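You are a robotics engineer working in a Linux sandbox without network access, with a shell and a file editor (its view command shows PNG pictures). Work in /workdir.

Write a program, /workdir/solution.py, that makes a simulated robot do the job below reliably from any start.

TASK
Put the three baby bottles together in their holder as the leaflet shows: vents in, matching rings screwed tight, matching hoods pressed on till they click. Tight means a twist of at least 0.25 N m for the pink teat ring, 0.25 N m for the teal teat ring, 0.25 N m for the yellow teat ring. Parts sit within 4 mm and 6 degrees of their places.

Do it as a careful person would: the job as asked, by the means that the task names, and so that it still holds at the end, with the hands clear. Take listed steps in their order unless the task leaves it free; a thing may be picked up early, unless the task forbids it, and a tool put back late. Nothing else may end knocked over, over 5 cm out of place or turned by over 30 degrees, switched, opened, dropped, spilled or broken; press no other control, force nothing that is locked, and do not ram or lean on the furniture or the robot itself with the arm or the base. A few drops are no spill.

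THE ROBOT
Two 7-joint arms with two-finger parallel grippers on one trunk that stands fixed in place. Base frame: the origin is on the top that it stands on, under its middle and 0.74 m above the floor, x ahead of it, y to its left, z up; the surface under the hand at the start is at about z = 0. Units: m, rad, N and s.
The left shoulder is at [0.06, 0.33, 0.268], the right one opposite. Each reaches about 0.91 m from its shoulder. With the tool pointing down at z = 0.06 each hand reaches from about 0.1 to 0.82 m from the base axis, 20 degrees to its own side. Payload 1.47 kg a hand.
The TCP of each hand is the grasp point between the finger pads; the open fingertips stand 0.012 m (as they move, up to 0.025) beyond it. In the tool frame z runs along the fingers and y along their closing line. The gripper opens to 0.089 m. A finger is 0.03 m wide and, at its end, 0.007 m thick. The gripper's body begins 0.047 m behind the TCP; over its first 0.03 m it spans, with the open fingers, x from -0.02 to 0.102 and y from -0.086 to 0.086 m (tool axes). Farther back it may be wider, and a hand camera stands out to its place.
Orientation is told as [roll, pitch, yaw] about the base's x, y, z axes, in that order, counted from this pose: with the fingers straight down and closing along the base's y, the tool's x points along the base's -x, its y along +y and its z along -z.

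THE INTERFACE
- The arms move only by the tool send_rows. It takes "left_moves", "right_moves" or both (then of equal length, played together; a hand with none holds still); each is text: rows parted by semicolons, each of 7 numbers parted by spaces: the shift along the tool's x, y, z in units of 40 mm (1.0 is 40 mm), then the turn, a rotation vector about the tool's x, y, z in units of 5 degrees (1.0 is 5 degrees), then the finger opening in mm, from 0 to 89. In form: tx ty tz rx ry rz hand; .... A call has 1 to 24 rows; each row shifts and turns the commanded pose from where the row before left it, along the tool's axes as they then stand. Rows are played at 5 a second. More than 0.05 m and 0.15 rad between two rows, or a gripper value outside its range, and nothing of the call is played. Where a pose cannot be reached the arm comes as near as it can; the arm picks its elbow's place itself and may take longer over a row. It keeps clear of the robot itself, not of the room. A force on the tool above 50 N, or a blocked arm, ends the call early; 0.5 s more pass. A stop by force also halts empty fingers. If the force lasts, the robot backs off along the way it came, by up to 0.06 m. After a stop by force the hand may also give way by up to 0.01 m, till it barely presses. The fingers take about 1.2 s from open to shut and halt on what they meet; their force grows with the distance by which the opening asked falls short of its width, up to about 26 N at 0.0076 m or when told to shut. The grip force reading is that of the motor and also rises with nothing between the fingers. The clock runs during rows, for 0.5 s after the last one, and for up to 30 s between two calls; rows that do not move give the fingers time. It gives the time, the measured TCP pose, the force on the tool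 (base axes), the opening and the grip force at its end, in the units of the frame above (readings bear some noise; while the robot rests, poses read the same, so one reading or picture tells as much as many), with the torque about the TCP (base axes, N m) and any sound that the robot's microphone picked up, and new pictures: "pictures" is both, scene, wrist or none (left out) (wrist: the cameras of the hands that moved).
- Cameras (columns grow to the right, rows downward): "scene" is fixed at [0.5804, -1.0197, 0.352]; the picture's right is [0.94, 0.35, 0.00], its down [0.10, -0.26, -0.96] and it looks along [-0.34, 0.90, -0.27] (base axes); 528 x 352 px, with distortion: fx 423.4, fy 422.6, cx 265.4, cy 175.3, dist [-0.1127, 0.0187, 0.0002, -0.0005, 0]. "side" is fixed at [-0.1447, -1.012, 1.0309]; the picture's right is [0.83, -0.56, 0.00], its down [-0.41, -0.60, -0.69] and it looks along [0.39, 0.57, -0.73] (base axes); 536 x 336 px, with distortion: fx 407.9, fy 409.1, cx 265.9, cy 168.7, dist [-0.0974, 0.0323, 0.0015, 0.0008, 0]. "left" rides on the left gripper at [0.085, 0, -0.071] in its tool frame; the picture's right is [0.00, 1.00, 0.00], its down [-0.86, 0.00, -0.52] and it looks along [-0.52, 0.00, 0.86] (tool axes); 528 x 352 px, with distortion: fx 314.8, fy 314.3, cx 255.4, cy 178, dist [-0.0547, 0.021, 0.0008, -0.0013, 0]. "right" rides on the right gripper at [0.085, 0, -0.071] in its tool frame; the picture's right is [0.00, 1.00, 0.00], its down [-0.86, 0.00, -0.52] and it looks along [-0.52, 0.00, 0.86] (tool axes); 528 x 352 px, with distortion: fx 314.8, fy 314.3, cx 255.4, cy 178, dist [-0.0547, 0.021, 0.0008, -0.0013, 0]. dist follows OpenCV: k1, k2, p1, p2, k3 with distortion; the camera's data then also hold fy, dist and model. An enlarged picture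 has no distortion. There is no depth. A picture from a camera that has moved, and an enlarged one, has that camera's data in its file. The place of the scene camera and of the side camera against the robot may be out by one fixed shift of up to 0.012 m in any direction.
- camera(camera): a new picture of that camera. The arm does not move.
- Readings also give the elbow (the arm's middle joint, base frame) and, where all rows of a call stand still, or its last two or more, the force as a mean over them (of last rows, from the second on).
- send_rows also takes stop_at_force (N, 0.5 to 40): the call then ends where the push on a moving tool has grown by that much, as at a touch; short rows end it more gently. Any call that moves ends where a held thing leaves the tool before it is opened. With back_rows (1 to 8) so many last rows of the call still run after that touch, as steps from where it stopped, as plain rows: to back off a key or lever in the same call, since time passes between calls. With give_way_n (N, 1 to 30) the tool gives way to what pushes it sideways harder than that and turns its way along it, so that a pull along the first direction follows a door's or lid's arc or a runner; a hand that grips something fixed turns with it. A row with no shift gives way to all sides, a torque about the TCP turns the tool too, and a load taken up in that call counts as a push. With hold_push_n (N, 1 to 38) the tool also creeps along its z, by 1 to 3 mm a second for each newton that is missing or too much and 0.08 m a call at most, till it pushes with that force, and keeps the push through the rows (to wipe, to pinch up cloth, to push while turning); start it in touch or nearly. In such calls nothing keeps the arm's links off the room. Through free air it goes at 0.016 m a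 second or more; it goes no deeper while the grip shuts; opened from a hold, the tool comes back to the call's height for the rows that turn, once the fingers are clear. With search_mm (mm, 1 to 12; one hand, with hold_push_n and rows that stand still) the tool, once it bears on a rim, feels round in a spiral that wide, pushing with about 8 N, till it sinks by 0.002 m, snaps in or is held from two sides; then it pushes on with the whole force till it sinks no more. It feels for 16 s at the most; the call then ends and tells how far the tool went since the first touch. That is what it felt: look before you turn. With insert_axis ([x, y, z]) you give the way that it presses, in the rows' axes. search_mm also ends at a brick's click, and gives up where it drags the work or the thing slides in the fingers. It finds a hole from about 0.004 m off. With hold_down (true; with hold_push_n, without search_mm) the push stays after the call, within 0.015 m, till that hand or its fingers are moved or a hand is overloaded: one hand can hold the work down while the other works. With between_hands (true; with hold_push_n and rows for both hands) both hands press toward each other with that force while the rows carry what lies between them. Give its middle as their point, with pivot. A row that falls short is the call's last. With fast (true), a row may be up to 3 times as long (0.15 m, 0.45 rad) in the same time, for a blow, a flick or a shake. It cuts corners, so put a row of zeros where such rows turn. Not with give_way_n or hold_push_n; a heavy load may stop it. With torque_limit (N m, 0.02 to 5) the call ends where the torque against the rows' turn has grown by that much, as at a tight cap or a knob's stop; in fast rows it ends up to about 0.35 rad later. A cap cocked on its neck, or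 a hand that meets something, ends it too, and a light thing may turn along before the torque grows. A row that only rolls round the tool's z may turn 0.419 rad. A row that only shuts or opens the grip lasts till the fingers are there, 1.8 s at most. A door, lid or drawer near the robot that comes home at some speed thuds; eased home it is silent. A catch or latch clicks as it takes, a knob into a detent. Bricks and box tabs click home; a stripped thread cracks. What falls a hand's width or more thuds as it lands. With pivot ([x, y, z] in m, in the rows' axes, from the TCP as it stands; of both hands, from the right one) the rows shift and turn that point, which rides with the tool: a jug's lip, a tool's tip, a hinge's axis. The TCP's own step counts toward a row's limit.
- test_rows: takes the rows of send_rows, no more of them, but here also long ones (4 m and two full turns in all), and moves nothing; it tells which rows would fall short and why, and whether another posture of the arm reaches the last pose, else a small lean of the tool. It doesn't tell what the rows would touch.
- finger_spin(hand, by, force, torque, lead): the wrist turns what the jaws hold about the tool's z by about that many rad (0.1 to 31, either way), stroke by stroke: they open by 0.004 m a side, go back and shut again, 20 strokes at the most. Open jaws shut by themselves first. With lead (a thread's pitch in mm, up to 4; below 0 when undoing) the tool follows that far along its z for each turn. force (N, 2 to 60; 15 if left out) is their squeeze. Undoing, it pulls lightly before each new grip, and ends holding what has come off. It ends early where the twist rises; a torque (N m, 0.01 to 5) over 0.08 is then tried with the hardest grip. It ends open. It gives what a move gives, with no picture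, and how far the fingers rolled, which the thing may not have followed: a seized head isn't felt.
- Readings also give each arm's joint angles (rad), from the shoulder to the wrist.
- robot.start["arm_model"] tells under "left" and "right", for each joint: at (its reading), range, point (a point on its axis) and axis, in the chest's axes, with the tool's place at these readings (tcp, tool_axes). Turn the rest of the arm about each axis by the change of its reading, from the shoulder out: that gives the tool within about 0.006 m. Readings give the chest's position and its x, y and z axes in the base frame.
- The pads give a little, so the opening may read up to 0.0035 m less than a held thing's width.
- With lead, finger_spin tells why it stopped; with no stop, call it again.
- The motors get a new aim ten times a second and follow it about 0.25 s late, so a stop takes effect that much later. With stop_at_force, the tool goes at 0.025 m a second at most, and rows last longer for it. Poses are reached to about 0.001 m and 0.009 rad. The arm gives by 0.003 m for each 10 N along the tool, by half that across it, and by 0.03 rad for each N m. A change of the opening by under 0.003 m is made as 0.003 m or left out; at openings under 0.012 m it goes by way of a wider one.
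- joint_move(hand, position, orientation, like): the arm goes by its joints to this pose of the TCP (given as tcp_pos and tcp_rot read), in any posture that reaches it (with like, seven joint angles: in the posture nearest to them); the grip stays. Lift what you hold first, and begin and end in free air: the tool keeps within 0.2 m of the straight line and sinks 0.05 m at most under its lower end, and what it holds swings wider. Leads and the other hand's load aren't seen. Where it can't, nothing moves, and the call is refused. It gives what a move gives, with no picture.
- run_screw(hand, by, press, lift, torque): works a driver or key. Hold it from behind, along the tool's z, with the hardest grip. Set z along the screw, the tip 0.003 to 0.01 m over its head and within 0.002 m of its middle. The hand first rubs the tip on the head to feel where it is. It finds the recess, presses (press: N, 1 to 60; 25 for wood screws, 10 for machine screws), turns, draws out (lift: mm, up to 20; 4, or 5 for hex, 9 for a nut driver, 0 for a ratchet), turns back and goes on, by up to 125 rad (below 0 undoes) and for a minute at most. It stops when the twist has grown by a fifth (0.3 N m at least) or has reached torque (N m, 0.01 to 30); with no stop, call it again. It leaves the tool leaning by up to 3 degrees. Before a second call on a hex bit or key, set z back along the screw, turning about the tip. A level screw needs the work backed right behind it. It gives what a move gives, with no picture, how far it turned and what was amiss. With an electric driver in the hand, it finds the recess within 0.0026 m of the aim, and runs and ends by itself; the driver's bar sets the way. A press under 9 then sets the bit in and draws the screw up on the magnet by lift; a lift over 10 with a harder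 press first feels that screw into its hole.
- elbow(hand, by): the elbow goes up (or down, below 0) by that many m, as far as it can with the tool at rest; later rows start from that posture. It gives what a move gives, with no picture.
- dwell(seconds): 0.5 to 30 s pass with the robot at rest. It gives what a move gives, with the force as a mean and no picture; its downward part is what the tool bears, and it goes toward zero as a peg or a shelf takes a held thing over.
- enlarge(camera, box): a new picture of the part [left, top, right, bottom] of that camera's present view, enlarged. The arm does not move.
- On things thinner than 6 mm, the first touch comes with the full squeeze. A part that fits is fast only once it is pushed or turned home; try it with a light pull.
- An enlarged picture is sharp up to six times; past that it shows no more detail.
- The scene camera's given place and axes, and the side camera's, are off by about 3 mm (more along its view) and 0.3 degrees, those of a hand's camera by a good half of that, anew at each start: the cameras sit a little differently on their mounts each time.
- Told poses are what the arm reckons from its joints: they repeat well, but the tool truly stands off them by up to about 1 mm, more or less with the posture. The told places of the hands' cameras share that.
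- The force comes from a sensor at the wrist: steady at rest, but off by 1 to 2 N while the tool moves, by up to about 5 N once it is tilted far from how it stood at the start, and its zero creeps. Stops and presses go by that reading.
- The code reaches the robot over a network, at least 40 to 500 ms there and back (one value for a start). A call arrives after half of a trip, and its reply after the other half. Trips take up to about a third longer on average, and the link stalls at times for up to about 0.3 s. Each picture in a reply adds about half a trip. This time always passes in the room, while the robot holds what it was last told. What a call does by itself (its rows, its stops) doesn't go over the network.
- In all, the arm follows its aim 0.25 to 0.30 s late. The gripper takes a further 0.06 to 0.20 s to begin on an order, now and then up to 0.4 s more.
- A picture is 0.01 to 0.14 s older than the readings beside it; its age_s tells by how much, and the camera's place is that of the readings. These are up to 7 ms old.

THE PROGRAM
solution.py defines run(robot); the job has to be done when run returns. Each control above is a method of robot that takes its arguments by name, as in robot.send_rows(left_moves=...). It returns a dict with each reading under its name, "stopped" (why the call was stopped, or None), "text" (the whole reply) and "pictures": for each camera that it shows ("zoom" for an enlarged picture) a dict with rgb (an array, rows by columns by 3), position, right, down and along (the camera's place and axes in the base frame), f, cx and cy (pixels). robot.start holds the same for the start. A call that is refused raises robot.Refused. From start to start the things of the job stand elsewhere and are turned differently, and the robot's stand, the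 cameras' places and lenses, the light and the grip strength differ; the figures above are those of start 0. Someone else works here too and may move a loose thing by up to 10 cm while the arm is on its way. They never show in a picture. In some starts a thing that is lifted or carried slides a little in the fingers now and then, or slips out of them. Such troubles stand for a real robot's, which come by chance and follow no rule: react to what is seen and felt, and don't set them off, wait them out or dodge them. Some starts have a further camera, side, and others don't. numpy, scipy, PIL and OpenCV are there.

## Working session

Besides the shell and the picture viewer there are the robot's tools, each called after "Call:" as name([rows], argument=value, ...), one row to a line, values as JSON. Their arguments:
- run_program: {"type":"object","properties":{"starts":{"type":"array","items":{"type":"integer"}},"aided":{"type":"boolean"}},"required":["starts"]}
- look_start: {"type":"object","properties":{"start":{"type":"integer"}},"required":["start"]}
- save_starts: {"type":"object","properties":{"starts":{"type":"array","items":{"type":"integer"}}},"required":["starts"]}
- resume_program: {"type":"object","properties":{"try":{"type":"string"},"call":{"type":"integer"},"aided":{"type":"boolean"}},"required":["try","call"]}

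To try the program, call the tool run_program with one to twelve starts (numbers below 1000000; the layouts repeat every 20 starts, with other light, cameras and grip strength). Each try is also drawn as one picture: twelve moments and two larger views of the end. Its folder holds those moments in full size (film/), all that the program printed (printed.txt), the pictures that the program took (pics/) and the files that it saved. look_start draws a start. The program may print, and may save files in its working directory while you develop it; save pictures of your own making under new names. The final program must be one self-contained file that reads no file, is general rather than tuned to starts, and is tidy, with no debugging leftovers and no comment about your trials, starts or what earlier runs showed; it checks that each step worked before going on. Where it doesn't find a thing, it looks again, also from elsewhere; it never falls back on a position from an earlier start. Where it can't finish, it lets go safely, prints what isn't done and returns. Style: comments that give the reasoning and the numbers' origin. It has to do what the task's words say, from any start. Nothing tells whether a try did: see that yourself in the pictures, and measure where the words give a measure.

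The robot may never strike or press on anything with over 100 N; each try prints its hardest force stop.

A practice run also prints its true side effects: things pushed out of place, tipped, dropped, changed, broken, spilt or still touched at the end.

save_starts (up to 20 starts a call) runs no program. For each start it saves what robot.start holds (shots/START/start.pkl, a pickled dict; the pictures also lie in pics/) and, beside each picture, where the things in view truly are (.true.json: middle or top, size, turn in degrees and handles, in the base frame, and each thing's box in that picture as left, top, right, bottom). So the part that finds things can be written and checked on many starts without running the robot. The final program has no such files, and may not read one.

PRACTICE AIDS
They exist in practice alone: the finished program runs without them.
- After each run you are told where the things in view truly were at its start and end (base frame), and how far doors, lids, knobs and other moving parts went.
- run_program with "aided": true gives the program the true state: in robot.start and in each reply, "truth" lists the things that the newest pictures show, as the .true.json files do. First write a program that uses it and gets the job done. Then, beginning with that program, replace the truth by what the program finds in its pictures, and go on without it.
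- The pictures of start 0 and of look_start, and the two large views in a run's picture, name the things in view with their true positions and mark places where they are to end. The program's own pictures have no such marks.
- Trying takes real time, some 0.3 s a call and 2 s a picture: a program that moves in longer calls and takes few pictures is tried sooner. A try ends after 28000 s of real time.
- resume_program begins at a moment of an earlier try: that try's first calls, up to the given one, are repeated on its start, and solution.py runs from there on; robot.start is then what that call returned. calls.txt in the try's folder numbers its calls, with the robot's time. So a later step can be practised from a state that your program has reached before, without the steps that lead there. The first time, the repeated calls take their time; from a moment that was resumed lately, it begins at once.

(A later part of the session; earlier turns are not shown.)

```bash
cd /workdir && cat src/40_vision.py
```

```text
# ----------------------------------------------------------------------------- reading pictures

DISC = cv2.getStructuringElement(cv2.MORPH_ELLIPSE, (5, 5))


def classify(rgb):
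    """Label each pixel. The hue bands leave some 8 degrees round what the plastics show in warm and
    in cool light. Table and white differ in 3 log G - 2 log R - log B, which the light's warmth
    hardly changes: it is about 0.5 for the green table and 0 for white."""
    smooth = cv2.GaussianBlur(rgb, (0, 0), 0.8)
    hue, sat, val = cv2.split(cv2.cvtColor(smooth.astype(np.float32) / 255, cv2.COLOR_RGB2HSV))
    labels = np.where(np.log(smooth + np.float32(4)) @ np.float32([-2, 3, -1]) > 0.24, TABLE, PLAIN).astype(np.uint8)
    # The table's deep shadows come near yellow in warm light, so yellow has to be brighter.
    for colour, low, high, pale, dark in (("pink", 322, 368, 0.2, 0.14), ("teal", 135, 184, 0.38, 0.12),
                                          ("yellow", 28, 62, 0.58, 0.27), ("blue", 184, 230, 0.2, 0.14)):
        labels[((hue - low) % 360 < high - low) & (sat > pale) & (val > dark)] = PAINT[colour]
    return labels


def fill(image, pixels, value):
    """Paint the convex hull of some pixel places."""
    hull = cv2.convexHull(np.clip(pixels, -2e4, 2e4).astype(np.float32))
    cv2.fillConvexPoly(image, np.round(hull * 16).astype(np.int32), int(value), shift=4)


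class View:
    """A picture without its distortion, labelled, and the hand camera that took it. The camera's
    place is reckoned from the tool's pose (p, R), so that seeing and reaching share their errors.
    mount: that camera's error of place and turn, in its own axes, shared by all its views."""

    def __init__(self, picture, p, R, mount):
        self.f = np.array([picture["f"], picture.get("fy", picture["f"])])
        self.centre = np.array([picture["cx"], picture["cy"]])
        self.K = np.array([[self.f[0], 0, self.centre[0]], [0, self.f[1], self.centre[1]], [0, 0, 1]])
        rgb = cv2.undistort(np.ascontiguousarray(picture["rgb"]), self.K, np.array(picture.get("dist", np.zeros(5)), float))
        self.image, self.labels = cv2.GaussianBlur(rgb.astype(np.float32), (0, 0), 0.6), classify(rgb)
        self.size = np.array(rgb.shape[1::-1])
        self.backdrop = np.zeros(self.labels.shape, bool)  # where colours are not those of parts
        self.told = p + R @ CAMERA_AT, R @ CAMERA_AXES
        self.mount, self.error = mount, np.zeros(6)  # the error is the arm's own in this posture
        self.place()

    def place(self):
        error = self.mount + self.error
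        self.position, self.axes = self.told[0] + self.told[1] @ error[:3], self.told[1] @ turn(error[3:])

    def project(self, points):
        local = (points - self.position) @ self.axes
        return local[..., :2] / np.maximum(local[..., 2:], 0.01) * self.f + self.centre

    def rays(self, pixels):
        flat = (pixels - self.centre) / self.f
        return np.concatenate([flat, np.ones_like(flat[..., :1])], -1) @ self.axes.T

    def on_plane(self, pixel, height):
        ray = self.rays(np.asarray(pixel, float))
        return self.position + ray * (height - self.position[2]) / min(ray[2], -0.05)

    def scale(self, point):
        """Pixels per metre at a point."""
        return self.f[0] / max((point - self.position) @ self.axes[:, 2], 0.01)

    def hide(self, centres, radii):
        """Blank out what these spheres cover."""
        ahead = (centres - self.position) @ self.axes[:, 2] > radii + 0.005
        sight = unit(centres[ahead] - self.position)
        a = unit(np.cross(sight, self.axes[:, 1]))
        circle = heading(np.arange(12) * np.pi / 6)
        rims = centres[ahead, None] + 1.1 * radii[ahead, None, None] * (circle @ np.stack([a, np.cross(sight, a), sight], 1))
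        for rim in rims:
            fill(self.labels, self.project(rim), UNKNOWN)

    def mask(self, thing):
        """The pixels that a thing covers, with two more all round."""
        covered = np.zeros(self.labels.shape, np.uint8)
        for _, points in thing.pieces():
            if ((points - self.position) @ self.axes[:, 2]).max() > 0.01:
                fill(covered, self.project(points), 1)
        return cv2.dilate(covered, DISC) > 0

    def far_first(self, thing):
        return sorted(thing.pieces(), key=lambda piece: -norm(piece[1].mean(0) - self.position))

    def drawing(self, thing):
        """The window round a thing, the labels that it would show there, and the share of it that
        falls inside the picture. None if it is out of view."""
        pieces = self.far_first(thing)
        pixels = [self.project(points) for _, points in pieces]
        rim, every = int(min(0.006 * self.scale(thing.middle), 20)) + 5, np.vstack(pixels)
        low, high = np.floor(every.min(0)) - rim, np.ceil(every.max(0)) + rim + 1
        corner, far = np.maximum(low, 0).astype(int), np.minimum(high, self.size).astype(int)
        if (far <= corner).any():
            return None
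        drawn = np.zeros((far - corner)[::-1], np.uint8)
        for (look, _), piece in zip(pieces, pixels):
            fill(drawn, piece - corner, look)
        grown = cv2.dilate(drawn, cv2.getStructuringElement(cv2.MORPH_ELLIPSE, (2 * rim + 1, 2 * rim + 1)))
        drawn[(grown > 0) & (drawn == 0)] = RIM
        return np.s_[corner[1]:far[1], corner[0]:far[0]], drawn, np.prod(far - corner) / np.prod(high - low)

    def votes(self, thing):
        """For and against a thing being there, as shares of its area. Other things may stand in
        front of it, so only the bare table, or its colour where none should be, speaks against it."""
        drawing = self.drawing(thing)
        if drawing is None:
            return np.zeros(2)
        window, drawn, share = drawing
        # Colours bleed by two pixels, so nothing that near a border counts against it.
        inner = cv2.morphologyEx(drawn, cv2.MORPH_GRADIENT, DISC) == 0
        pairs, own = drawn * 10 + self.labels[window], thing.paint
        count, clash = (np.bincount(p.ravel(), minlength=100).reshape(10, 10) for p in (pairs, pairs[inner]))
        good, bad, area = count[own, own], clash[own, TABLE] + 2 * clash[RIM, own], count[own].sum()
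        if own != PLAIN:  # a ring's teat counts as far as the ring itself shows
            good += count[PLAIN, PLAIN] * good / max(area, 1)
            bad += clash[PLAIN, own] + clash[PLAIN, TABLE] + clash[own, PLAIN] / 4
            area += count[PLAIN].sum() + count[CLEAR].sum() / 6
        return np.array([good, bad]) * share / max(area, 30)

    def outline(self, thing):
        """Points on a thing's outline: in space, in the picture, their outward normals and looks."""
        hulls = []
        for look, points in self.far_first(thing):
            pixels = self.project(points)
            order = cv2.convexHull(np.clip(pixels, -2e4, 2e4).astype(np.float32), returnPoints=False)[:, 0]
            step = np.roll(pixels[order], -1, 0) - pixels[order]
            hulls.append((look, points[order], pixels[order], norm(step), unit(step[:, ::-1] * [1, -1])))
        found = []
        for i, (look, points, pixels, lengths, normals) in enumerate(hulls):
            ends = np.cumsum(lengths)
            along = np.linspace(0, ends[-1], int(np.clip(ends[-1] / 3, 8, 150)), endpoint=False)
            edge = np.searchsorted(ends, along, side="right")
            back = ((ends[edge] - along) / lengths[edge])[:, None]
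            sample = points[edge] * back + points[(edge + 1) % len(points)] * (1 - back)
            at = self.project(sample)
            keep = (at > 2).all(1) & (at < self.size - 3).all(1) & ((sample - self.position) @ self.axes[:, 2] > 0.03)
            on_paint = np.zeros(len(at), bool)
            for k, (its_look, _, corners, _, outward) in enumerate(hulls):
                out = [(u @ outward.T - (corners * outward).sum(1)).max(1) for u in (at, at + 2 * normals[edge])]
                if k > i or (k < i and its_look == look):  # no edge shows behind a piece or on a like one
                    keep &= (out[0] > -0.05) & (out[1] > 1.2)
                elif k < i:
                    on_paint |= out[1] < -2
            # A clear piece has no edge of its own, but the paint behind it ends there.
            sense, look, keep = (-1, thing.paint, keep & on_paint) if look == CLEAR else (1, look, keep)
            found.append((sample[keep], at[keep], sense * normals[edge][keep], np.full(keep.sum(), look)))
        return [np.concatenate(column) for column in zip(*found)]

    def edges(self, thing, reach, others):
        """Search up to reach (m) across a thing's outline for the edge in the picture. Gives the
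        outline's points where there is one, the directions in space across it, how far out the
        edge lies (m), and at how many points it could be looked for."""
        points, pixels, normals, looks = self.outline(thing)
        clear = ~hidden(points, self.position, [o for o in others if o is not thing])
        points, pixels, normals, looks = points[clear], pixels[clear], normals[clear], looks[clear]
        if len(points) < 4:
            return points[:0], points[:0], np.zeros(0), 0
        half = int(np.clip(reach * self.scale(thing.middle), 2, 40)) + 3
        offsets = np.arange(-half, half + 1.0)
        line = (pixels[:, None] + offsets[:, None] * normals[:, None]).astype(np.float32)
        colours = cv2.remap(self.image, line[..., 0], line[..., 1], cv2.INTER_LINEAR)
        labels = cv2.remap(self.labels, line[..., 0], line[..., 1], cv2.INTER_NEAREST)
        inside = labels == looks[:, None]
        outside = ~inside & (labels != UNKNOWN)
        # A shadow's edge changes the brightness alone, so for colours little but the hue counts.
        change, beyond = colours[:, 2:] - colours[:, :-2], unit(np.roll(colours, -2, 1)[:, 1:-1] + 2)
        slope = norm(change - np.where(looks == PLAIN, 0, 0.7)[:, None, None] * beyond * np.sum(change * beyond, 2, keepdims=True))
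        score = slope[:, 2:-2] * (inside[:, :-6] | inside[:, 1:-5]) * (outside[:, 6:] | outside[:, 5:-1])
        score *= (labels[:, 6:] != UNKNOWN) * np.exp(-(offsets[3:-3] / half) ** 2)
        best, rows = score.argmax(1), np.arange(len(score))
        before, peak, after = (slope[rows, best + 2 + k] for k in (-1, 0, 1))
        found = offsets[best + 3] + np.clip((after - before) / np.maximum(2 * (2 * peak - before - after), 1e-3), -1, 1)
        found -= 0.5 * (looks == PLAIN)  # white blooms by half a pixel
        good = score[rows, best] > 5
        across = unit(np.cross(self.rays(pixels + normals[:, ::-1] * [-1, 1]), self.rays(pixels)))
        depth = (points - self.position) @ self.axes[:, 2]
        edge = self.position + self.rays(pixels + found[:, None] * normals) * depth[:, None]
        return points[good], across[good], np.sum((edge - points) * across, 1)[good], np.sum(labels[:, half + 3] != UNKNOWN)


def hidden(points, camera, things):
    """Which points lie behind one of the things: each line of sight is walked in safe steps."""
    covered = np.zeros(len(points), bool)
    if len(points) == 0:
        return covered
    way, middle = unit(camera - points), points.mean(0)
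    for thing in things:
        offset, sight = thing.middle - middle, unit(camera - middle)
        spread = norm(points - middle).max() + (0.065 if isinstance(thing, Part) else 0.3)
        if norm(offset - sight * max(offset @ sight, 0)) < spread:
            walked = np.full(len(points), 0.002)
            for _ in range(8):
                gap = thing.distance(points + way * walked[:, None])
                covered |= gap < 0.0005
                walked += np.maximum(1.3 * gap, 0.004)
    return covered


def evidence(views, thing):
    """How many views' worth of a thing is seen where it is supposed to be, less what speaks
    against it, and how one-sided that is (1: nothing against it, -1: nothing for it)."""
    good, bad = np.sum([view.votes(thing) for view in views], 0)
    return good - bad, (good - bad) / (good + bad + 0.02)


def fit(views, things, others=(), reaches=(0.012, 0.007, 0.004, 0.003), together=False, calibrate=False):
    """Move things till their outlines lie on the edges in the views (Gauss-Newton, with outliers
    weighed down), each by itself or together. With calibrate, the cameras' errors are unknowns too, with the specified
    spreads: 1.7 mm and 0.17 degrees for a mount, and under 1 mm for the arm in each posture."""
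    mounts = list({id(view.mount): view.mount for view in views}.values())
    blocks = things + (views + mounts if calibrate else [])
    count = 1 if together else len(blocks)
    slot = {id(block): 6 * (i % count) + np.arange(6) for i, block in enumerate(blocks)}
    prior, moved = np.zeros((6 * count, 6 * count)), np.zeros(6 * count)
    for block in blocks:
        if isinstance(block, View):
            axes, spread = np.eye(3), [0.0005] * 3 + [0.001] * 3
        elif isinstance(block, np.ndarray):
            axes, spread = np.eye(3), [0.0015] * 3 + [0.003] * 3
        else:
            axes, spread = block.freedom()
        both = np.kron(np.eye(2), axes)
        prior[np.ix_(slot[id(block)], slot[id(block)])] = both / np.square(spread) @ both.T
    for reach in reaches:
        normal, pull = prior.copy(), -prior @ moved
        for view in views:
            for thing in things:
                points, across, offset, _ = view.edges(thing, reach, (*things, *others))
                if len(points) < 4:
                    continue
                J = np.zeros((len(points), len(moved)))
                J[:, slot[id(thing)]] = np.hstack([across, np.cross(points - thing.middle, across)])
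                if calibrate:
                    lever = np.cross(points - view.position, across)
                    J[:, slot[id(view)]] = J[:, slot[id(view.mount)]] = -np.hstack([across @ view.axes, lever @ view.axes])
                # An edge is good to half a pixel, the shapes to 0.3 mm; neighbours err alike.
                noise = np.hypot(0.5 / view.scale(thing.middle), 0.0003)
                weight = min(0.4, 25 / len(points)) / (noise ** 2 * (1 + (offset / max(reach / 3, noise)) ** 2) ** 2)
                normal += J.T @ (J * weight[:, None])
                pull += J.T @ (weight * offset)
        step = np.linalg.solve(normal, pull)
        moved += step
        for block in blocks:
            change = step[slot[id(block)]]
            if isinstance(block, View):
                block.error += change
            elif isinstance(block, np.ndarray):
                block += change
            else:
                block.move(change[:3], change[3:])
        for view in views:
            view.place()


def find_fixture(views, kind, others=()):
    """A white thing of that kind in its place, or None. The views are laid onto the plane of its
    first box's top, where that face is white in all of them and has table round it in at least one."""
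    cell, corner, size = 0.004, np.array([-0.15, -0.8]), (270, 400)
    (_, _, z), half, _ = kind.BOXES[0]
    white, seen, table = np.zeros((3, *size[::-1]), np.float32)
    cols, rows = np.arange(size[0]), np.arange(size[1])[:, None]
    for view in views:
        plane = np.column_stack([(cell, 0, 0), (0, cell, 0), np.append(corner, z + half[2]) - view.position])
        H = view.K @ view.axes.T @ plane
        labels = cv2.warpPerspective(view.labels, H, size, flags=cv2.INTER_NEAREST | cv2.WARP_INVERSE_MAP)
        labels[cols * H[2, 0] + rows * H[2, 1] < -H[2, 2]] = UNKNOWN  # behind the camera
        white += (labels == PLAIN) - 2.0 * (labels == TABLE)
        seen += labels != UNKNOWN
        table = np.maximum(table, labels == TABLE)
    white /= np.maximum(seen, 1)
    grid = np.stack(np.meshgrid(*[np.arange(-62, 63) * cell] * 2), -1)
    scores, yaws = [], np.radians(np.arange(*kind.YAWS, 4))
    for yaw in yaws:
        out = (np.abs(grid @ turn(UP * yaw)[:2, :2]) - half[:2]).max(-1)
        face, strip = np.float32(out < 0), np.float32((out > 0.002) & (out < 0.016))
        scores.append(cv2.filter2D(white, -1, face / face.sum()) + cv2.filter2D(table, -1, strip / strip.sum()))
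    scores, best, most = np.array(scores), None, 0
    scores[:, :, (corner[0] + cell * cols < kind.NEAREST) | (corner[0] + cell * cols > 0.85)] = -9
    for _ in range(6):
        k, row, col = np.unravel_index(scores.argmax(), scores.shape)
        scores[:, max(row - 12, 0):row + 13, max(col - 12, 0):col + 13] = -9
        guess = kind(corner + cell * np.array([col, row]), yaws[k])
        if all(norm(guess.base - o.base) > 0.07 for o in others if isinstance(o, Fixture)):
            fit(views, [guess], others, reaches=(0.016, 0.012, 0.009, 0.007, 0.005, 0.003))
            # A stretch of wall or floor may match as closely, but only with a little of the outline.
            support = edge_support(views, guess, others)
            amount = edge_support(views, guess, others, doubt=1000)
            if support > kind.SUPPORT and amount > most:
                best, most = guess, amount
    return best


def edge_counts(views, thing, others=()):
    """At how many points of a thing's outline the views show its edge, and at how many they could."""
    near = looked = 0
    for view in views:
        offsets, count = view.edges(thing, 0.004, others)[2:]
        near, looked = near + np.sum(np.abs(offsets) < 1.2 / view.scale(thing.middle) + 0.001), looked + count
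    return near, looked


def edge_support(views, thing, others=(), doubt=20):
    """The share of these, with doubt more points counted as showing no edge."""
    near, looked = edge_counts(views, thing, others)
    return near / (looked + doubt)


def read_labels(views, holder):
    """The colours of the holder's wells from the labels on its side, or None if they don't show."""
    shown = np.zeros((3, 3))
    patch = np.stack(np.meshgrid(np.linspace(-0.012, 0.012, 5), [0], np.linspace(0.012, 0.02, 3)), -1).reshape(-1, 3)
    for view, side, well in itertools.product(views, (-1, 1), range(3)):
        points = holder.to_world(patch + [holder.WELLS[well], side * holder.BOXES[0][1][1], 0])
        facing = unit(view.position - points[0]) @ holder.axes[:, 1] * side
        pixels = view.project(points).round().astype(int)
        if facing > 0.15 and (pixels >= 0).all() and (pixels < view.size).all():
            labels = view.labels[pixels[:, 1], pixels[:, 0]]
            shown[well] += [facing * np.mean(labels == PAINT[colour]) for colour in COLOURS]
    ranked = sorted(itertools.permutations(range(3)), key=lambda order: -shown[range(3), order].sum())
    best, second = (shown[range(3), order].sum() for order in ranked[:2])
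    return [COLOURS[i] for i in ranked[0]] if best - second > 0.3 and best > 1.3 * second else None


def strays(view, paint, things):
    """The blobs of a colour that none of the things accounts for: (area, pixel of the middle)."""
    left = np.uint8((view.labels == paint) & ~view.backdrop)
    for drawing in (view.drawing(thing) for thing in things if paint in thing.paints):
        if drawing:
            left[drawing[0]][drawing[1] > 0] = 0
    _, _, stats, centres = cv2.connectedComponentsWithStats(left)
    for pixels, centre in zip(stats[1:, cv2.CC_STAT_AREA], centres[1:]):
        spot = view.on_plane(centre, 0.025)
        area = pixels / view.scale(spot) ** 2
        if 2.5e-4 < area < 0.02 and norm(spot[:2]) < 1.0:  # from a quarter of a vent to four bottles
            yield area, centre


def find_parts(views, wanted, others, resting=True):
    """Look for loose parts and put them where they are seen. Each stray blob of their colour is
    matched with each way that they can lie, and the best matches are fitted in all views."""
    for paint in sorted({part.paint for part in wanted}):
        missing, candidates = [part for part in wanted if part.paint == paint], []
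        kinds = list({part.shape: part for part in missing}.values())
        blobs = [(area, view, centre) for view in views for area, centre in strays(view, paint, others)]
        for _, view, centre in sorted(blobs, key=lambda blob: -blob[0])[:30 if resting else 4]:
            explained = [guess for _, sure, guess in candidates if sure > 0.85]
            if all(norm(centre - c) > 6 for _, c in strays(view, paint, others + explained)):
                continue
            guesses = sorted(blob_guesses(view, centre, kinds, resting), key=lambda g: -np.subtract(*view.votes(g)))
            best = sorted(guesses[:8 if resting else 120], key=lambda g: -evidence(views, g)[0])[:2 if resting else 5]
            for guess in best + [g for g in guesses if g.tilt == 0 and resting and g not in best]:
                fit(views, [guess], others)
                amount, sure = evidence(views, guess)
                candidates.append((amount * (0.3 + edge_support(views, guess, others)), sure, guess))
        for amount, sure, guess in sorted(candidates, key=lambda candidate: -candidate[0]):
            part = next((part for part in missing if part.shape is guess.shape), None)
            core = guess.spheres()[:, :3]
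            apart = all(thing.distance(core).min() > -0.002 for thing in others if resting or not thing.hollow)
            if part and amount > 0.4 and sure > 0.55 and apart:
                part.put(guess)
                missing.remove(part)
                others = others + [part]


def blob_guesses(view, centre, kinds, resting):
    """Poses of each kind of part, placed so that its colour's middle shows at a pixel: either as
    it can rest on the table, or at any tilt and height, as it might lie on other things."""
    for kind in kinds:
        for tilt in kind.shape.rests if resting else np.linspace(0, np.pi, 7):
            for towards in np.arange(0, 2 * np.pi, 7 if np.sin(tilt) < 0.3 else np.pi / 8 if resting else np.pi / 6):
                for height in (0,) if resting else (0.005, 0.032, 0.07, 0.12):
                    guess = kind.rested(tilt, towards)
                    guess.move(view.on_plane(centre, guess.middle[2] + height) - guess.middle)
                    guess.resting, drawing, z = resting, view.drawing(guess), guess.middle[2]
                    rows, cols = np.nonzero(drawing[1] == guess.paint) if drawing else ((), ())
                    if len(rows):
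                        drawn = [cols.mean() + drawing[0][1].start, rows.mean() + drawing[0][0].start]
                        guess.move(view.on_plane(centre, z) - view.on_plane(drawn, z))
                        yield guess
```

```bash
cd /workdir && cat src/50_motion.py
```

```text
# ----------------------------------------------------------------------------- moving


class Trouble(Exception):
    """A step did not work; whoever catches this looks again and tries anew."""


class Mast(Fixture):
    """The clamp and pole between the arms, triangulated from pictures, and ample room for the head
    on top of the pole. Its x is the base's -y."""
    BOXES = [((0, 0, 0.04), (0.052, 0.052, 0.05), 0), ((0, -0.028, 0.10), (0.03, 0.105, 0.025), 0),
             ((0, -0.095, 0.46), (0.02, 0.02, 0.38), 0.253), ((0, -0.13, 0.98), (0.11, 0.20, 0.24), 0)]


class Unseen(Fixture):
    """Until the leaflet is found, the far side of the table counts as taken up to above its height."""
    BOXES = [((0.85, 0, 0), (0.27, 1, 0.29), 0), ((0.85, 0, 0), (0.37, 1, 0.19), 0)]


class Scene:
    """What is believed to be where."""

    def __init__(self):
        self.parts = [Part(shape, "blue" if shape is VENT else colour) for shape in SHAPES for colour in COLOURS]
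        self.stacks = {colour: [] for colour in COLOURS}  # the parts in each well, from the bottom up
        self.holder = self.stand = self.leaflet = None
        self.mast = Mast(yaw=-np.pi / 2)

    def things(self):
        return [part for part in self.parts if part.seen] + [f for f in (self.holder, self.stand, self.leaflet) if f]

    def loose(self):
        return [part for part in self.parts if not any(part in stack for stack in self.stacks.values())]

    def seat(self, part, colour):
        """The part as it would sit next in a well."""
        stack = self.stacks[colour]
        below = stack[-1].base if stack else self.holder.well(colour)
        return part.copy([below[0], below[1], part.shape.seat], UP)

    def fits(self, part, colour):
        """Does a part come next in a well?"""
        return part.colour in (colour, "blue") and SHAPES.index(part.shape) == len(self.stacks[colour])

    def under(self, colour):
        return [self.holder, *self.stacks[colour]]

    def distance(self, points, skip=()):
        """From each point to the nearest thing, up to 0.15 m; the table itself is not counted."""
        far_side = self.leaflet.wall_distance(points) if self.leaflet else Unseen().distance(points)
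        out = np.minimum(np.minimum(self.mast.distance(points), far_side), 0.15)
        low = points[..., 2] < 0.36
        for thing in self.things():
            if thing not in skip:
                out[low] = np.minimum(out[low], thing.distance(points[low]))
        return out


def sphere_gaps(a, ra, b, rb):
    """Least gap between two sets of spheres, for each of the leading index's cases."""
    a, b = a.astype(np.float32), b.astype(np.float32)
    square = (a * a).sum(-1)[..., None] + (b * b).sum(-1)[..., None, :] - 2 * a @ np.swapaxes(b, -1, -2)
    return (np.sqrt(np.maximum(square, 0)) - (ra[:, None] + rb).astype(np.float32)).min((-1, -2))


class Mover:
    """The robot's two arms: where they are, what they hold, and how to move them safely."""

    THING_GAP, ROBOT_GAP = 0.025, 0.025  # kept on the way from one place to the next
    TRAVEL_HEIGHT = 0.14  # above any loose part, even one that someone has moved meanwhile

    def __init__(self, robot, scene):
        self.robot, self.scene, self.state = robot, scene, robot.start
        chest = np.array(robot.start["chest position"])
        self.arms = {h: Arm(robot.start["arm_model"][h], chest) for h in HANDS}
        self.aim = {h: self.pose(h) for h in HANDS}  # the commanded pose, which rows start from
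        self.asked = {h: self.opening(h) for h in HANDS}  # the commanded opening
        self.load = {h: None for h in HANDS}  # the part in the hand, placed in the tool's frame
        self.heard = ""  # the sounds so far
        self.random = np.random.default_rng(0)

    # --- readings

    def pose(self, hand):
        R = Rotation.from_euler("xyz", self.state[hand + "_tcp_rot"]).as_matrix() @ TOOL_DOWN
        return np.array(self.state[hand + "_tcp_pos"]), R

    def joints(self, hand):
        return np.array(self.state[hand + "_joint angles"])

    def opening(self, hand):
        return self.state[hand + "_opening"]

    def force(self, hand):
        return np.array(self.state[hand + "_wrist_force"])

    def call(self, name, **arguments):
        self.state = getattr(self.robot, name)(**arguments)
        self.heard += str(self.state.get("heard") or "")

    # --- clearances

    def tool_spheres(self, hand):
        spheres = hand_spheres(self.opening(hand))
        return np.vstack([spheres, self.load[hand].spheres()]) if self.load[hand] else spheres

    def body(self, hand, q=None):
        """The spheres of an arm as it stands, or in a posture."""
        centres, radii = self.arms[hand].spheres(self.joints(hand) if q is None else q, self.tool_spheres(hand))
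        return centres[0], radii

    def robot_gap(self, hand, centres, radii, beside=None):
        """Least gap to the arm's own earlier links and to the other arm (or the spheres given for it)."""
        link = np.append(self.arms[hand].link, np.full(len(radii) - len(ARM_SPHERES), 8))
        gap = sphere_gaps(centres, radii, *(beside or self.body(other(hand))))
        # The spheres are some 5 mm fatter than the links, which shows where the arm folds up.
        for late, early in ((link >= 5, link <= 2), (link == 8, (link == 3) | (link == 4))):
            gap = np.minimum(gap, 0.012 + sphere_gaps(centres[:, late], radii[late], centres[:, early], radii[early]))
        return gap

    def gaps(self, hand, q, spheres, skip=(), beside=None):
        """For each posture: least gap to the things, to the table and to the robot."""
        centres, radii = self.arms[hand].spheres(q, spheres)
        moving = np.append(self.arms[hand].link >= 2, np.ones(len(spheres), bool))
        things = (self.scene.distance(centres[:, moving], skip) - radii[moving]).min(1)
        table = (centres[:, moving, 2] - radii[moving]).min(1)
        return things, table, self.robot_gap(hand, centres, radii, beside)

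    def slack(self, hand, q):
        """By how much each posture is clear enough for travelling."""
        things, table, robot = self.gaps(hand, q, self.tool_spheres(hand))
        return np.minimum.reduce([things - self.THING_GAP, (table - self.TRAVEL_HEIGHT) / 3, robot - self.ROBOT_GAP])

    # --- travelling by the joints

    def route(self, hand, goal):
        """Postures that lead to the goal in straight joint moves (a two-tree random search), or None."""
        start = self.joints(hand)
        at_ends = self.slack(hand, np.array([start, goal]))

        def between(a, b):
            return a + (b - a) * np.linspace(0, 1, int(np.abs(b - a).max() / 0.04) + 2)[:, None]

        def fine(q):
            # An end may itself be tight; the demand then grows with the distance from it.
            allowed = [s - 0.003 + 0.02 * np.abs(q - e).max(1) for s, e in zip(at_ends, (start, goal))]
            return self.slack(hand, q) >= np.minimum(0, np.minimum(*allowed))

        def grow(tree, towards):
            near = int(np.argmin(norm((np.array([q for q, _ in tree]) - towards) * JOINT_WEIGHTS)))
            line = between(tree[near][0], towards)
            good = fine(line)
            steps = len(line) - 1 if good.all() else np.argmin(good) - 3
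            if steps > 0:
                tree.append((line[steps], near))
            return good.all()

        def branch(tree):
            path, i = [], len(tree) - 1
            while i is not None:
                path.append(tree[i][0])
                i = tree[i][1]
            return path

        trees = [(start, None)], [(goal, None)]
        joined = grow(trees[0], goal)
        for attempt in range(500):
            if joined:
                break
            a, b = trees[attempt % 2], trees[1 - attempt % 2]
            # The tight spots are at the ends, so half of the samples lie round one of them.
            sample = start + (goal - start) * np.clip(self.random.uniform(-0.5, 1.5, 1 + 6 * (attempt % 3 == 0)), 0, 1)
            sample += self.random.normal(size=7) * [1, 1, 0.4, 1, 0.6, 1, 1] * min(0.25 + attempt / 150, 0.8)
            sample[1] -= 0.3  # leaning back draws the hand in and up
            limits = self.arms[hand].limits
            grow(a, np.clip(sample, limits[:, 0] + 0.2, limits[:, 1] - 0.15))
            joined = grow(b, a[-1][0])
        if not joined:
            return None
        path = branch(trees[0])[::-1] + branch(trees[1])[1:] if len(trees[1]) > 1 else branch(trees[0])[::-1]
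        if norm(path[-1] - goal) > 1e-9:
            path.append(goal)
        short = [0]
        while short[-1] < len(path) - 1:
            short.append(next(j for j in range(len(path) - 1, short[-1], -1)
                              if j == short[-1] + 1 or fine(between(path[short[-1]], path[j])).all()))
        return [path[i] for i in short]

    def legs(self, hand, a, b, bow):
        """Split a joint move till each leg is one that joint_move takes directly: the tool within
        bow of its chord (0.2 m are allowed) and 0.035 m under its lower end (0.05 m are allowed)."""
        p = self.arms[hand].pose(a + (b - a) * np.linspace(0, 1, 11)[:, None])[0]
        chord = p[0] + (p[-1] - p[0]) * np.linspace(0, 1, 11)[:, None]
        if norm(p - chord).max() < bow and p[:, 2].min() > min(p[0, 2], p[-1, 2]) - 0.035:
            return [b]
        return self.legs(hand, a, (a + b) / 2, bow) + self.legs(hand, (a + b) / 2, b, bow)

    def travel(self, hand, goal):
        """Go to a posture along a checked route; False if there is none. Where the robot refuses a
        leg or takes another posture than the one asked, a new route is sought from there."""
        for attempt in range(4):
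            path = self.route(hand, goal)
            if path is None:
                return False
            legs = [q for a, b in zip(path, path[1:]) for q in self.legs(hand, a, b, 0.15 / (1 + 2 * attempt))]
            if all(self.leg(hand, q) for q in legs):
                return True
        return False

    def leg(self, hand, q):
        p, R = self.arms[hand].pose(q)
        try:
            self.call("joint_move", hand=hand, position=p.tolist(), like=q.tolist(),
                      orientation=Rotation.from_matrix(R @ TOOL_DOWN).as_euler("xyz").tolist())
        except self.robot.Refused:
            return False
        self.aim[hand] = self.pose(hand) if self.state["stopped"] else (p, R)
        if self.state["stopped"]:
            raise Trouble(f"the {hand} arm was stopped: {self.state['stopped']}")
        return np.abs(self.joints(hand) - q).max() < 0.5

    def parked(self, hand):
        """Out to the side, with the tool down."""
        arm = self.arms[hand]
        return np.array([arm.side * arm.axes[0, 2] * 1.35, -0.35, 0, 2.05, 0, 1.44, np.clip(self.joints(hand)[6], -2.5, 2.5)])

    def park(self, hand):
        return np.abs(self.joints(hand) - self.parked(hand)).max() < 0.2 or self.travel(hand, self.parked(hand))

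    def use(self, hand):
        """Get the other arm out of this one's way, this one giving way first if it has to."""
        if not (self.park(other(hand)) or (self.park(hand) and self.park(other(hand)))):
            raise Trouble(f"no clear way for the {other(hand)} arm")

    # --- moving by rows

    def trace(self, hand, poses, **options):
        """Lead the tool through poses, one a row. Gives why the call stopped, or None."""
        for first in range(0, len(poses), 24):
            chain, lines = [self.aim[hand]] + poses[first:first + 24], []
            for (p0, R0), (p, R) in zip(chain, chain[1:]):
                numbers = [*((p - p0) @ R0 / 0.04), *(np.degrees(turn_between(R0, R)) / 5), self.asked[hand] * 1000]
                lines.append(" ".join(f"{n:.5f}" for n in numbers))
            self.call("send_rows", **{hand + "_moves": ";".join(lines)}, **options)
            # After a stop or a held push, the robot's aim is about where the tool is.
            self.aim[hand] = self.pose(hand) if self.state["stopped"] or "hold_push_n" in options else chain[-1]
            if self.state["stopped"]:
                return self.state["stopped"]

    def rows(self, hand, p=None, R=None, step=0.025, least=1, **options):
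        """Move the tool straight to (p, R), by step or 0.1 rad a row at the most."""
        p0, R0 = self.aim[hand]
        shift, spin = np.zeros(3) if p is None else p - p0, np.zeros(3) if R is None else turn_between(R0, R)
        count = int(max(least, np.ceil(norm(shift) / step), np.ceil(norm(spin) / 0.1)))
        return self.trace(hand, [(p0 + shift * k, R0 @ turn(spin * k)) for k in np.arange(1, count + 1) / count], **options)

    def slide(self, hand, p, R=None, **options):
        """A straight move that has to get there. Rows that the robot can't follow end short silently."""
        R = self.aim[hand][1] if R is None else R
        for _ in range(3):  # after a stop the aim is known only to a few mm, which a second go makes up
            stopped = self.rows(hand, p, R, **options)
            now, axes = self.pose(hand)
            if not stopped and norm(now - p) < 0.0015 and norm(turn_between(axes, R)) < 0.02:
                return
            self.aim[hand] = now, axes
            if stopped or norm(now - p) > 0.02:
                break
        if stopped or norm(now - p) > 0.003 or norm(turn_between(axes, R)) > 0.05:
            raise Trouble(f"the {hand} hand did not get there: {stopped or 'out of reach'}")

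    def grip(self, hand, opening):
        self.asked[hand] = min(opening, FULLY_OPEN)
        self.rows(hand)

    def press(self, hand, newtons, free, deepest):
        """Push down with a force, free being the reading in the air, but not below the TCP height
        deepest. The arm gives 0.3 mm a newton; 1.5 mm a row keeps the push from overshooting."""
        for _ in range(5):
            short = newtons - (self.force(hand)[2] - free)
            if abs(short) < 1.5 or (short > 0 and self.pose(hand)[0][2] < deepest):
                break
            self.rows(hand, self.aim[hand][0] - UP * np.clip(short * 0.0003, -0.012, 0.004), step=0.0015)


JOINT_WEIGHTS = np.array([1.5, 1.5, 1.0, 1.0, 0.6, 0.6, 0.35])  # how much of the arm each joint swings
```

```bash
cd /workdir && cat src/60_eyes.py
```

```text
# ----------------------------------------------------------------------------- looking


class Eyes:
    """Keeps the scene up to date with the hand cameras, which see best and can be taken anywhere."""

    # For the left arm: the camera's place, and the bearing and slant of its view in degrees.
    # With their mirror images, these views show the table from both sides, past the arms' feet.
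    SURVEY = [((0.22, 0.50, 0.50), 0, 20), ((0.42, 0.52, 0.48), 180, 28), ((0.48, 0.33, 0.50), -90, 15),
              ((0.42, 0.14, 0.48), 180, 28), ((0.20, 0.12, 0.50), 0, 22)]
    NOOKS = [(0.0, 0.55), (0.0, 0.15), (0.55, 0.3), (0.55, 0.65), (0.25, 0.72), (0.45, 0.05), (-0.08, 0.33)]

    def __init__(self, mover):
        self.mover, self.scene = mover, mover.scene
        self.mounts = {hand: np.zeros(6) for hand in HANDS}
        self.calibrated = False

    # --- taking views

    def view(self, hand, depth=2.0):
        """A picture, with the robot blanked out as far as it is nearer than depth. A part in the
        hand is measured, and then blanked out too."""
        mover, (p, R) = self.mover, self.mover.pose(hand)
        view = View(mover.robot.camera(camera=hand)["pictures"][hand], p, R, self.mounts[hand])
        pad, tip = mover.opening(hand) / 2 - 0.001, finger_reach(mover.opening(hand)) + 0.0015
        for side in (-1, 1):
            finger = [(x, side * (pad + out), tip - back) for x in (-0.0165, 0.0165)
                      for out, back in ((0, 0), (0.01, 0), (0, 0.07), (0.02, 0.04), (0.04, 0.07))]
            fill(view.labels, view.project(p + finger @ R.T), UNKNOWN)
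        if mover.load[hand]:
            view.labels[view.mask(self.measure_load(view, mover.load[hand], p, R))] = UNKNOWN
        for arm in HANDS:
            centres, radii = mover.body(arm)
            near = norm(centres - view.position) - radii < depth
            if arm == hand:
                near[len(ARM_SPHERES) - 4:] = False  # its own wrist is behind the camera
            view.hide(centres[near], radii[near])
        self.set_backdrop(view)
        return view

    def set_backdrop(self, view):
        for thing in filter(None, (self.scene.mast, self.scene.leaflet)):
            view.backdrop |= view.mask(thing)

    @staticmethod
    def measure_load(view, hold, p, R):
        """Where the part now sits in the fingers. Mostly it has stayed put; only if its outline is
        not there is it sought further off, and swung about the pads."""
        best = hold.carried(p, R, slide=0.001)
        grip = best.at(hold.z)
        fit([view], [best], reaches=(0.003, 0.002, 0.0015))
        most = edge_support([view], best) + 0.15
        for swing in (0, 0.25, -0.25, 0.55, -0.55) if most < 0.8 else ():
            part = hold.carried(p, R)
            part.move(np.zeros(3), R[:, 1] * swing)
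            part.move(grip - part.at(hold.z))
            fit([view], [part], reaches=(0.012, 0.008, 0.006, 0.004, 0.003, 0.002, 0.0015))
            if edge_support([view], part) > most:
                best, most = part, edge_support([view], part)
        hold.base, hold.axis = (best.base - p) @ R, best.axis @ R
        return best

    def look_from(self, hand, places, alongs, rolls=(0, 0.3, -0.3, 0.6, -0.6)):
        """Take a camera to the handiest of these places. Gives a list of one view, or of none."""
        mover, rolls = self.mover, np.array(rolls)
        mover.use(hand)
        poses = [camera_poses(place, along, rolls) for place, along in zip(places, alongs)]
        q, index = mover.arms[hand].solve(*(np.concatenate(column) for column in zip(*poses)), swivels=(0, 0.6, -0.6))
        cost = norm((q - mover.joints(hand)) * JOINT_WEIGHTS) + np.abs(q[:, 2]) + 3 * np.abs(rolls[index % len(rolls)])
        clear = mover.slack(hand, q) >= 0 if len(q) else []
        return [self.view(hand)] if any(mover.travel(hand, q[i]) for i in [i for i in np.argsort(cost) if clear[i]][:3]) else []

    def look_at(self, point, bearings, slants=(0.5, 0.25), distances=(0.38,)):
        """One view of a point along one of the bearings, if either camera can get it."""
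        things = [thing for thing in self.scene.things() if thing.distance(point[None])[0] > 0.003]
        for slant, hand in itertools.product(slants, HANDS[::1 if point[1] > 0 else -1]):
            alongs = [heading(bearing) * np.sin(slant) - UP * np.cos(slant) for bearing in bearings]
            sights = [(point - along * far, along) for along in alongs for far in distances
                      if not hidden(point[None], point - along * far, things)[0]]
            views = self.look_from(hand, *zip(*sights), rolls=(0, 0.5, -0.5, 1.2, -1.2, np.pi)) if sights else []
            if views:
                return views
        return []

    def look_round(self, point):
        """Views of a point from three sides."""
        first = self.mover.random.uniform(0, 2.1)
        return [view for k in range(3) for view in self.look_at(point, first + 2.1 * k + np.array([0, 0.5, -0.5]))]

    # --- the whole table

    def survey(self):
        """Look the table over, and bring the scene into line with what shows."""
        scene, mover, views = self.scene, self.mover, []
        for hand in sorted(HANDS, key=lambda hand: -norm(mover.joints(hand) - mover.parked(hand))):
            side = mover.arms[hand].side
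            for place, bearing, slant in self.SURVEY:
                along = heading(side * np.radians(bearing)) * np.sin(np.radians(slant)) - UP * np.cos(np.radians(slant))
                views += self.look_from(hand, [np.array(place) * [1, side, 1]], [along])
        self.find_fixtures(views)
        self.check_parts(views)
        find_parts(views, self.missing(), scene.things())
        if not self.calibrated:
            fit(views, [thing for thing in scene.things() if thing is not scene.leaflet], scene.things(),
                reaches=(0.008, 0.006, 0.005, 0.004, 0.003, 0.003), calibrate=True)
            self.calibrated = True
        if scene.holder.order is None:
            self.read_holder(views)
        self.search(views)

    def find_fixtures(self, views):
        scene = self.scene
        scene.leaflet = find_fixture(views, Leaflet) or scene.leaflet
        for view in views:
            self.set_backdrop(view)
        others = [thing for thing in scene.things() if thing not in (scene.holder, scene.stand)]
        if scene.holder:
            self.follow_holder(views)
        else:
            scene.holder = find_fixture(views, Holder, others)
        if not scene.holder:
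            for y in (0.2, -0.2):
                views += self.look_round(np.array([0.25, y, 0.0]))
            scene.holder = find_fixture(views, Holder, others)
        if not scene.holder:
            raise Trouble("the holder is not to be seen")
        scene.stand = find_fixture(views, Stand, others + [scene.holder]) or scene.stand

    def follow_holder(self, views):
        """Fit the holder anew, or find it if it has been moved; what is in it goes along."""
        scene, holder = self.scene, self.scene.holder
        before, others = Holder(holder.base, holder.yaw), [thing for thing in scene.things() if thing is not holder]
        fit(views, [holder], others)
        if edge_support(views, holder, others) < 0.5:
            found = find_fixture(views, Holder, [thing for thing in others if isinstance(thing, Fixture)]) or before
            holder.base, holder.yaw = found.base, before.yaw + wrap(2 * (found.yaw - before.yaw)) / 2
        if norm(holder.base - before.base) + 0.1 * abs(holder.yaw - before.yaw) > 0.003:
            for part in itertools.chain(*scene.stacks.values()):
                part.base = holder.to_world((part.base - before.base) @ before.axes)

    def check_parts(self, views):
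        """Forget the places of the parts that are no longer there."""
        for part in self.scene.loose():
            part.seen = part.seen and self.shows(views, part)
        for stack in self.scene.stacks.values():
            while stack and self.stack_shows(views, stack) is False:
                part = stack.pop()
                part.seen = part.fast = False

    def find_in_wells(self, views):
        """A missing part may be in its seat, where little of it shows."""
        scene = self.scene
        for part, colour in itertools.product(scene.loose(), COLOURS):
            if not part.seen and scene.fits(part, colour):
                seat = scene.seat(part, colour)
                if self.stack_shows(views, scene.stacks[colour] + [seat], least=0.5):
                    part.put(seat)
                    scene.stacks[colour].append(part)

    def shows(self, views, part, within=0.03):
        """Fit a part where it is believed to be. Is it there?"""
        others, fitted = [thing for thing in self.scene.things() if thing is not part], part.copy()
        fitted.resting = part.resting
        fit(views, [fitted], others)
        amount, sure = evidence(views, fitted)
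        there = amount > 0.15 and sure > 0.5 and edge_support(views, fitted, others) > 0.3
        if there and norm(fitted.middle - part.middle) < within:
            part.put(fitted)
            return True
        return False

    def stack_shows(self, views, stack, least=0.3):
        """The same for the parts in a well, which has 2 mm of play. The one on top has to show its
        outline; None if too little of that is in sight to tell."""
        others, fitted = [thing for thing in self.scene.things() if thing not in stack], [part.copy() for part in stack]
        fit(views, fitted, others, reaches=(0.007, 0.004, 0.003, 0.002), together=True)
        counts = [edge_counts(views, part, others + fitted) for part in fitted]
        near, looked = counts[-1] if counts[-1][1] >= 20 else np.sum(counts, 0)
        if looked < 20:
            return None
        if near < least * looked or norm(fitted[0].base - stack[0].base) > 0.006:
            return False
        for part in stack:
            part.base[:2] = fitted[0].base[:2]
        return counts[-1][1] >= 20 or None

    def missing(self):
        held = [hold.part for hold in self.mover.load.values() if hold]
        return [part for part in self.scene.parts if not part.seen and part not in held]

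    def search(self, views):
        """Find the parts whose places are unknown: in the views at hand, then from round where they
        were last, then in the nooks that those views show badly."""
        last = [part.middle * [1, 1, 0] for part in self.missing() if part.base.any()]
        nooks = [np.array([x, side * y, 0.0]) for side in (1, -1) for x, y in self.NOOKS]
        for spots in ([], last, nooks):
            if self.missing():
                for spot in spots:
                    views += self.look_round(spot) if spots is last else self.look_at(spot, np.arange(8) * np.pi / 4)
                self.find_in_wells(views)
                find_parts(views, self.missing(), self.scene.things())
                find_parts(views, self.missing(), self.scene.things(), resting=False)

    def read_holder(self, views):
        """The labels are on one of the holder's long sides; look at either till they can be read."""
        holder = self.scene.holder
        for aside, side in itertools.product((0, 0.5, -0.5), (1, -1)):
            holder.order = read_labels(views, holder)
            if holder.order:
                return
            bearings = holder.yaw - side * np.pi / 2 + aside + np.array([0, 0.25, -0.25])
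            views += self.look_at(holder.to_world([0, side * 0.042, 0.016]), bearings, (0.7, 0.5, 0.35), (0.36, 0.3, 0.44))
        raise Trouble("the holder's labels can't be read")

    # --- close by

    def close_view(self, hand, point):
        p, R = self.mover.pose(hand)
        return self.view(hand, depth=norm(point - p - R @ CAMERA_AT) + 0.02)

    def well_shows(self, view, colour):
        """Is a well's stack where it is believed to be, or else the holder? None if neither is in sight."""
        scene, holder = self.scene, self.scene.holder
        shown = self.stack_shows([view], scene.stacks[colour]) if scene.stacks[colour] else None
        if shown is not None:
            return shown
        fitted, others = Holder(holder.base, holder.yaw), [thing for thing in scene.things() if thing is not holder]
        fit([view], [fitted], others, reaches=(0.007, 0.004, 0.003))
        near, looked = edge_counts([view], fitted, others)
        if looked < 30:
            return None
        if near < 0.4 * looked or norm(fitted.base - holder.base) > 0.008:
            return False
        holder.base, holder.yaw = fitted.base, fitted.yaw
        return True

    def check_round(self, view, point):
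        """Make sure that nothing within the hand's sweep of a point has come or gone."""
        things = self.scene.things()
        gone = [part for part in self.scene.loose() if part.seen and norm((part.middle - point)[:2]) < 0.15
                and np.subtract(*view.votes(part)) < -0.3]
        come = [centre for paint in PAINT.values() for area, centre in strays(view, paint, things)
                if area > 6e-4 and norm((view.on_plane(centre, 0.03) - point)[:2]) < 0.15]
        if gone or come:
            raise Trouble("something has been moved")
```

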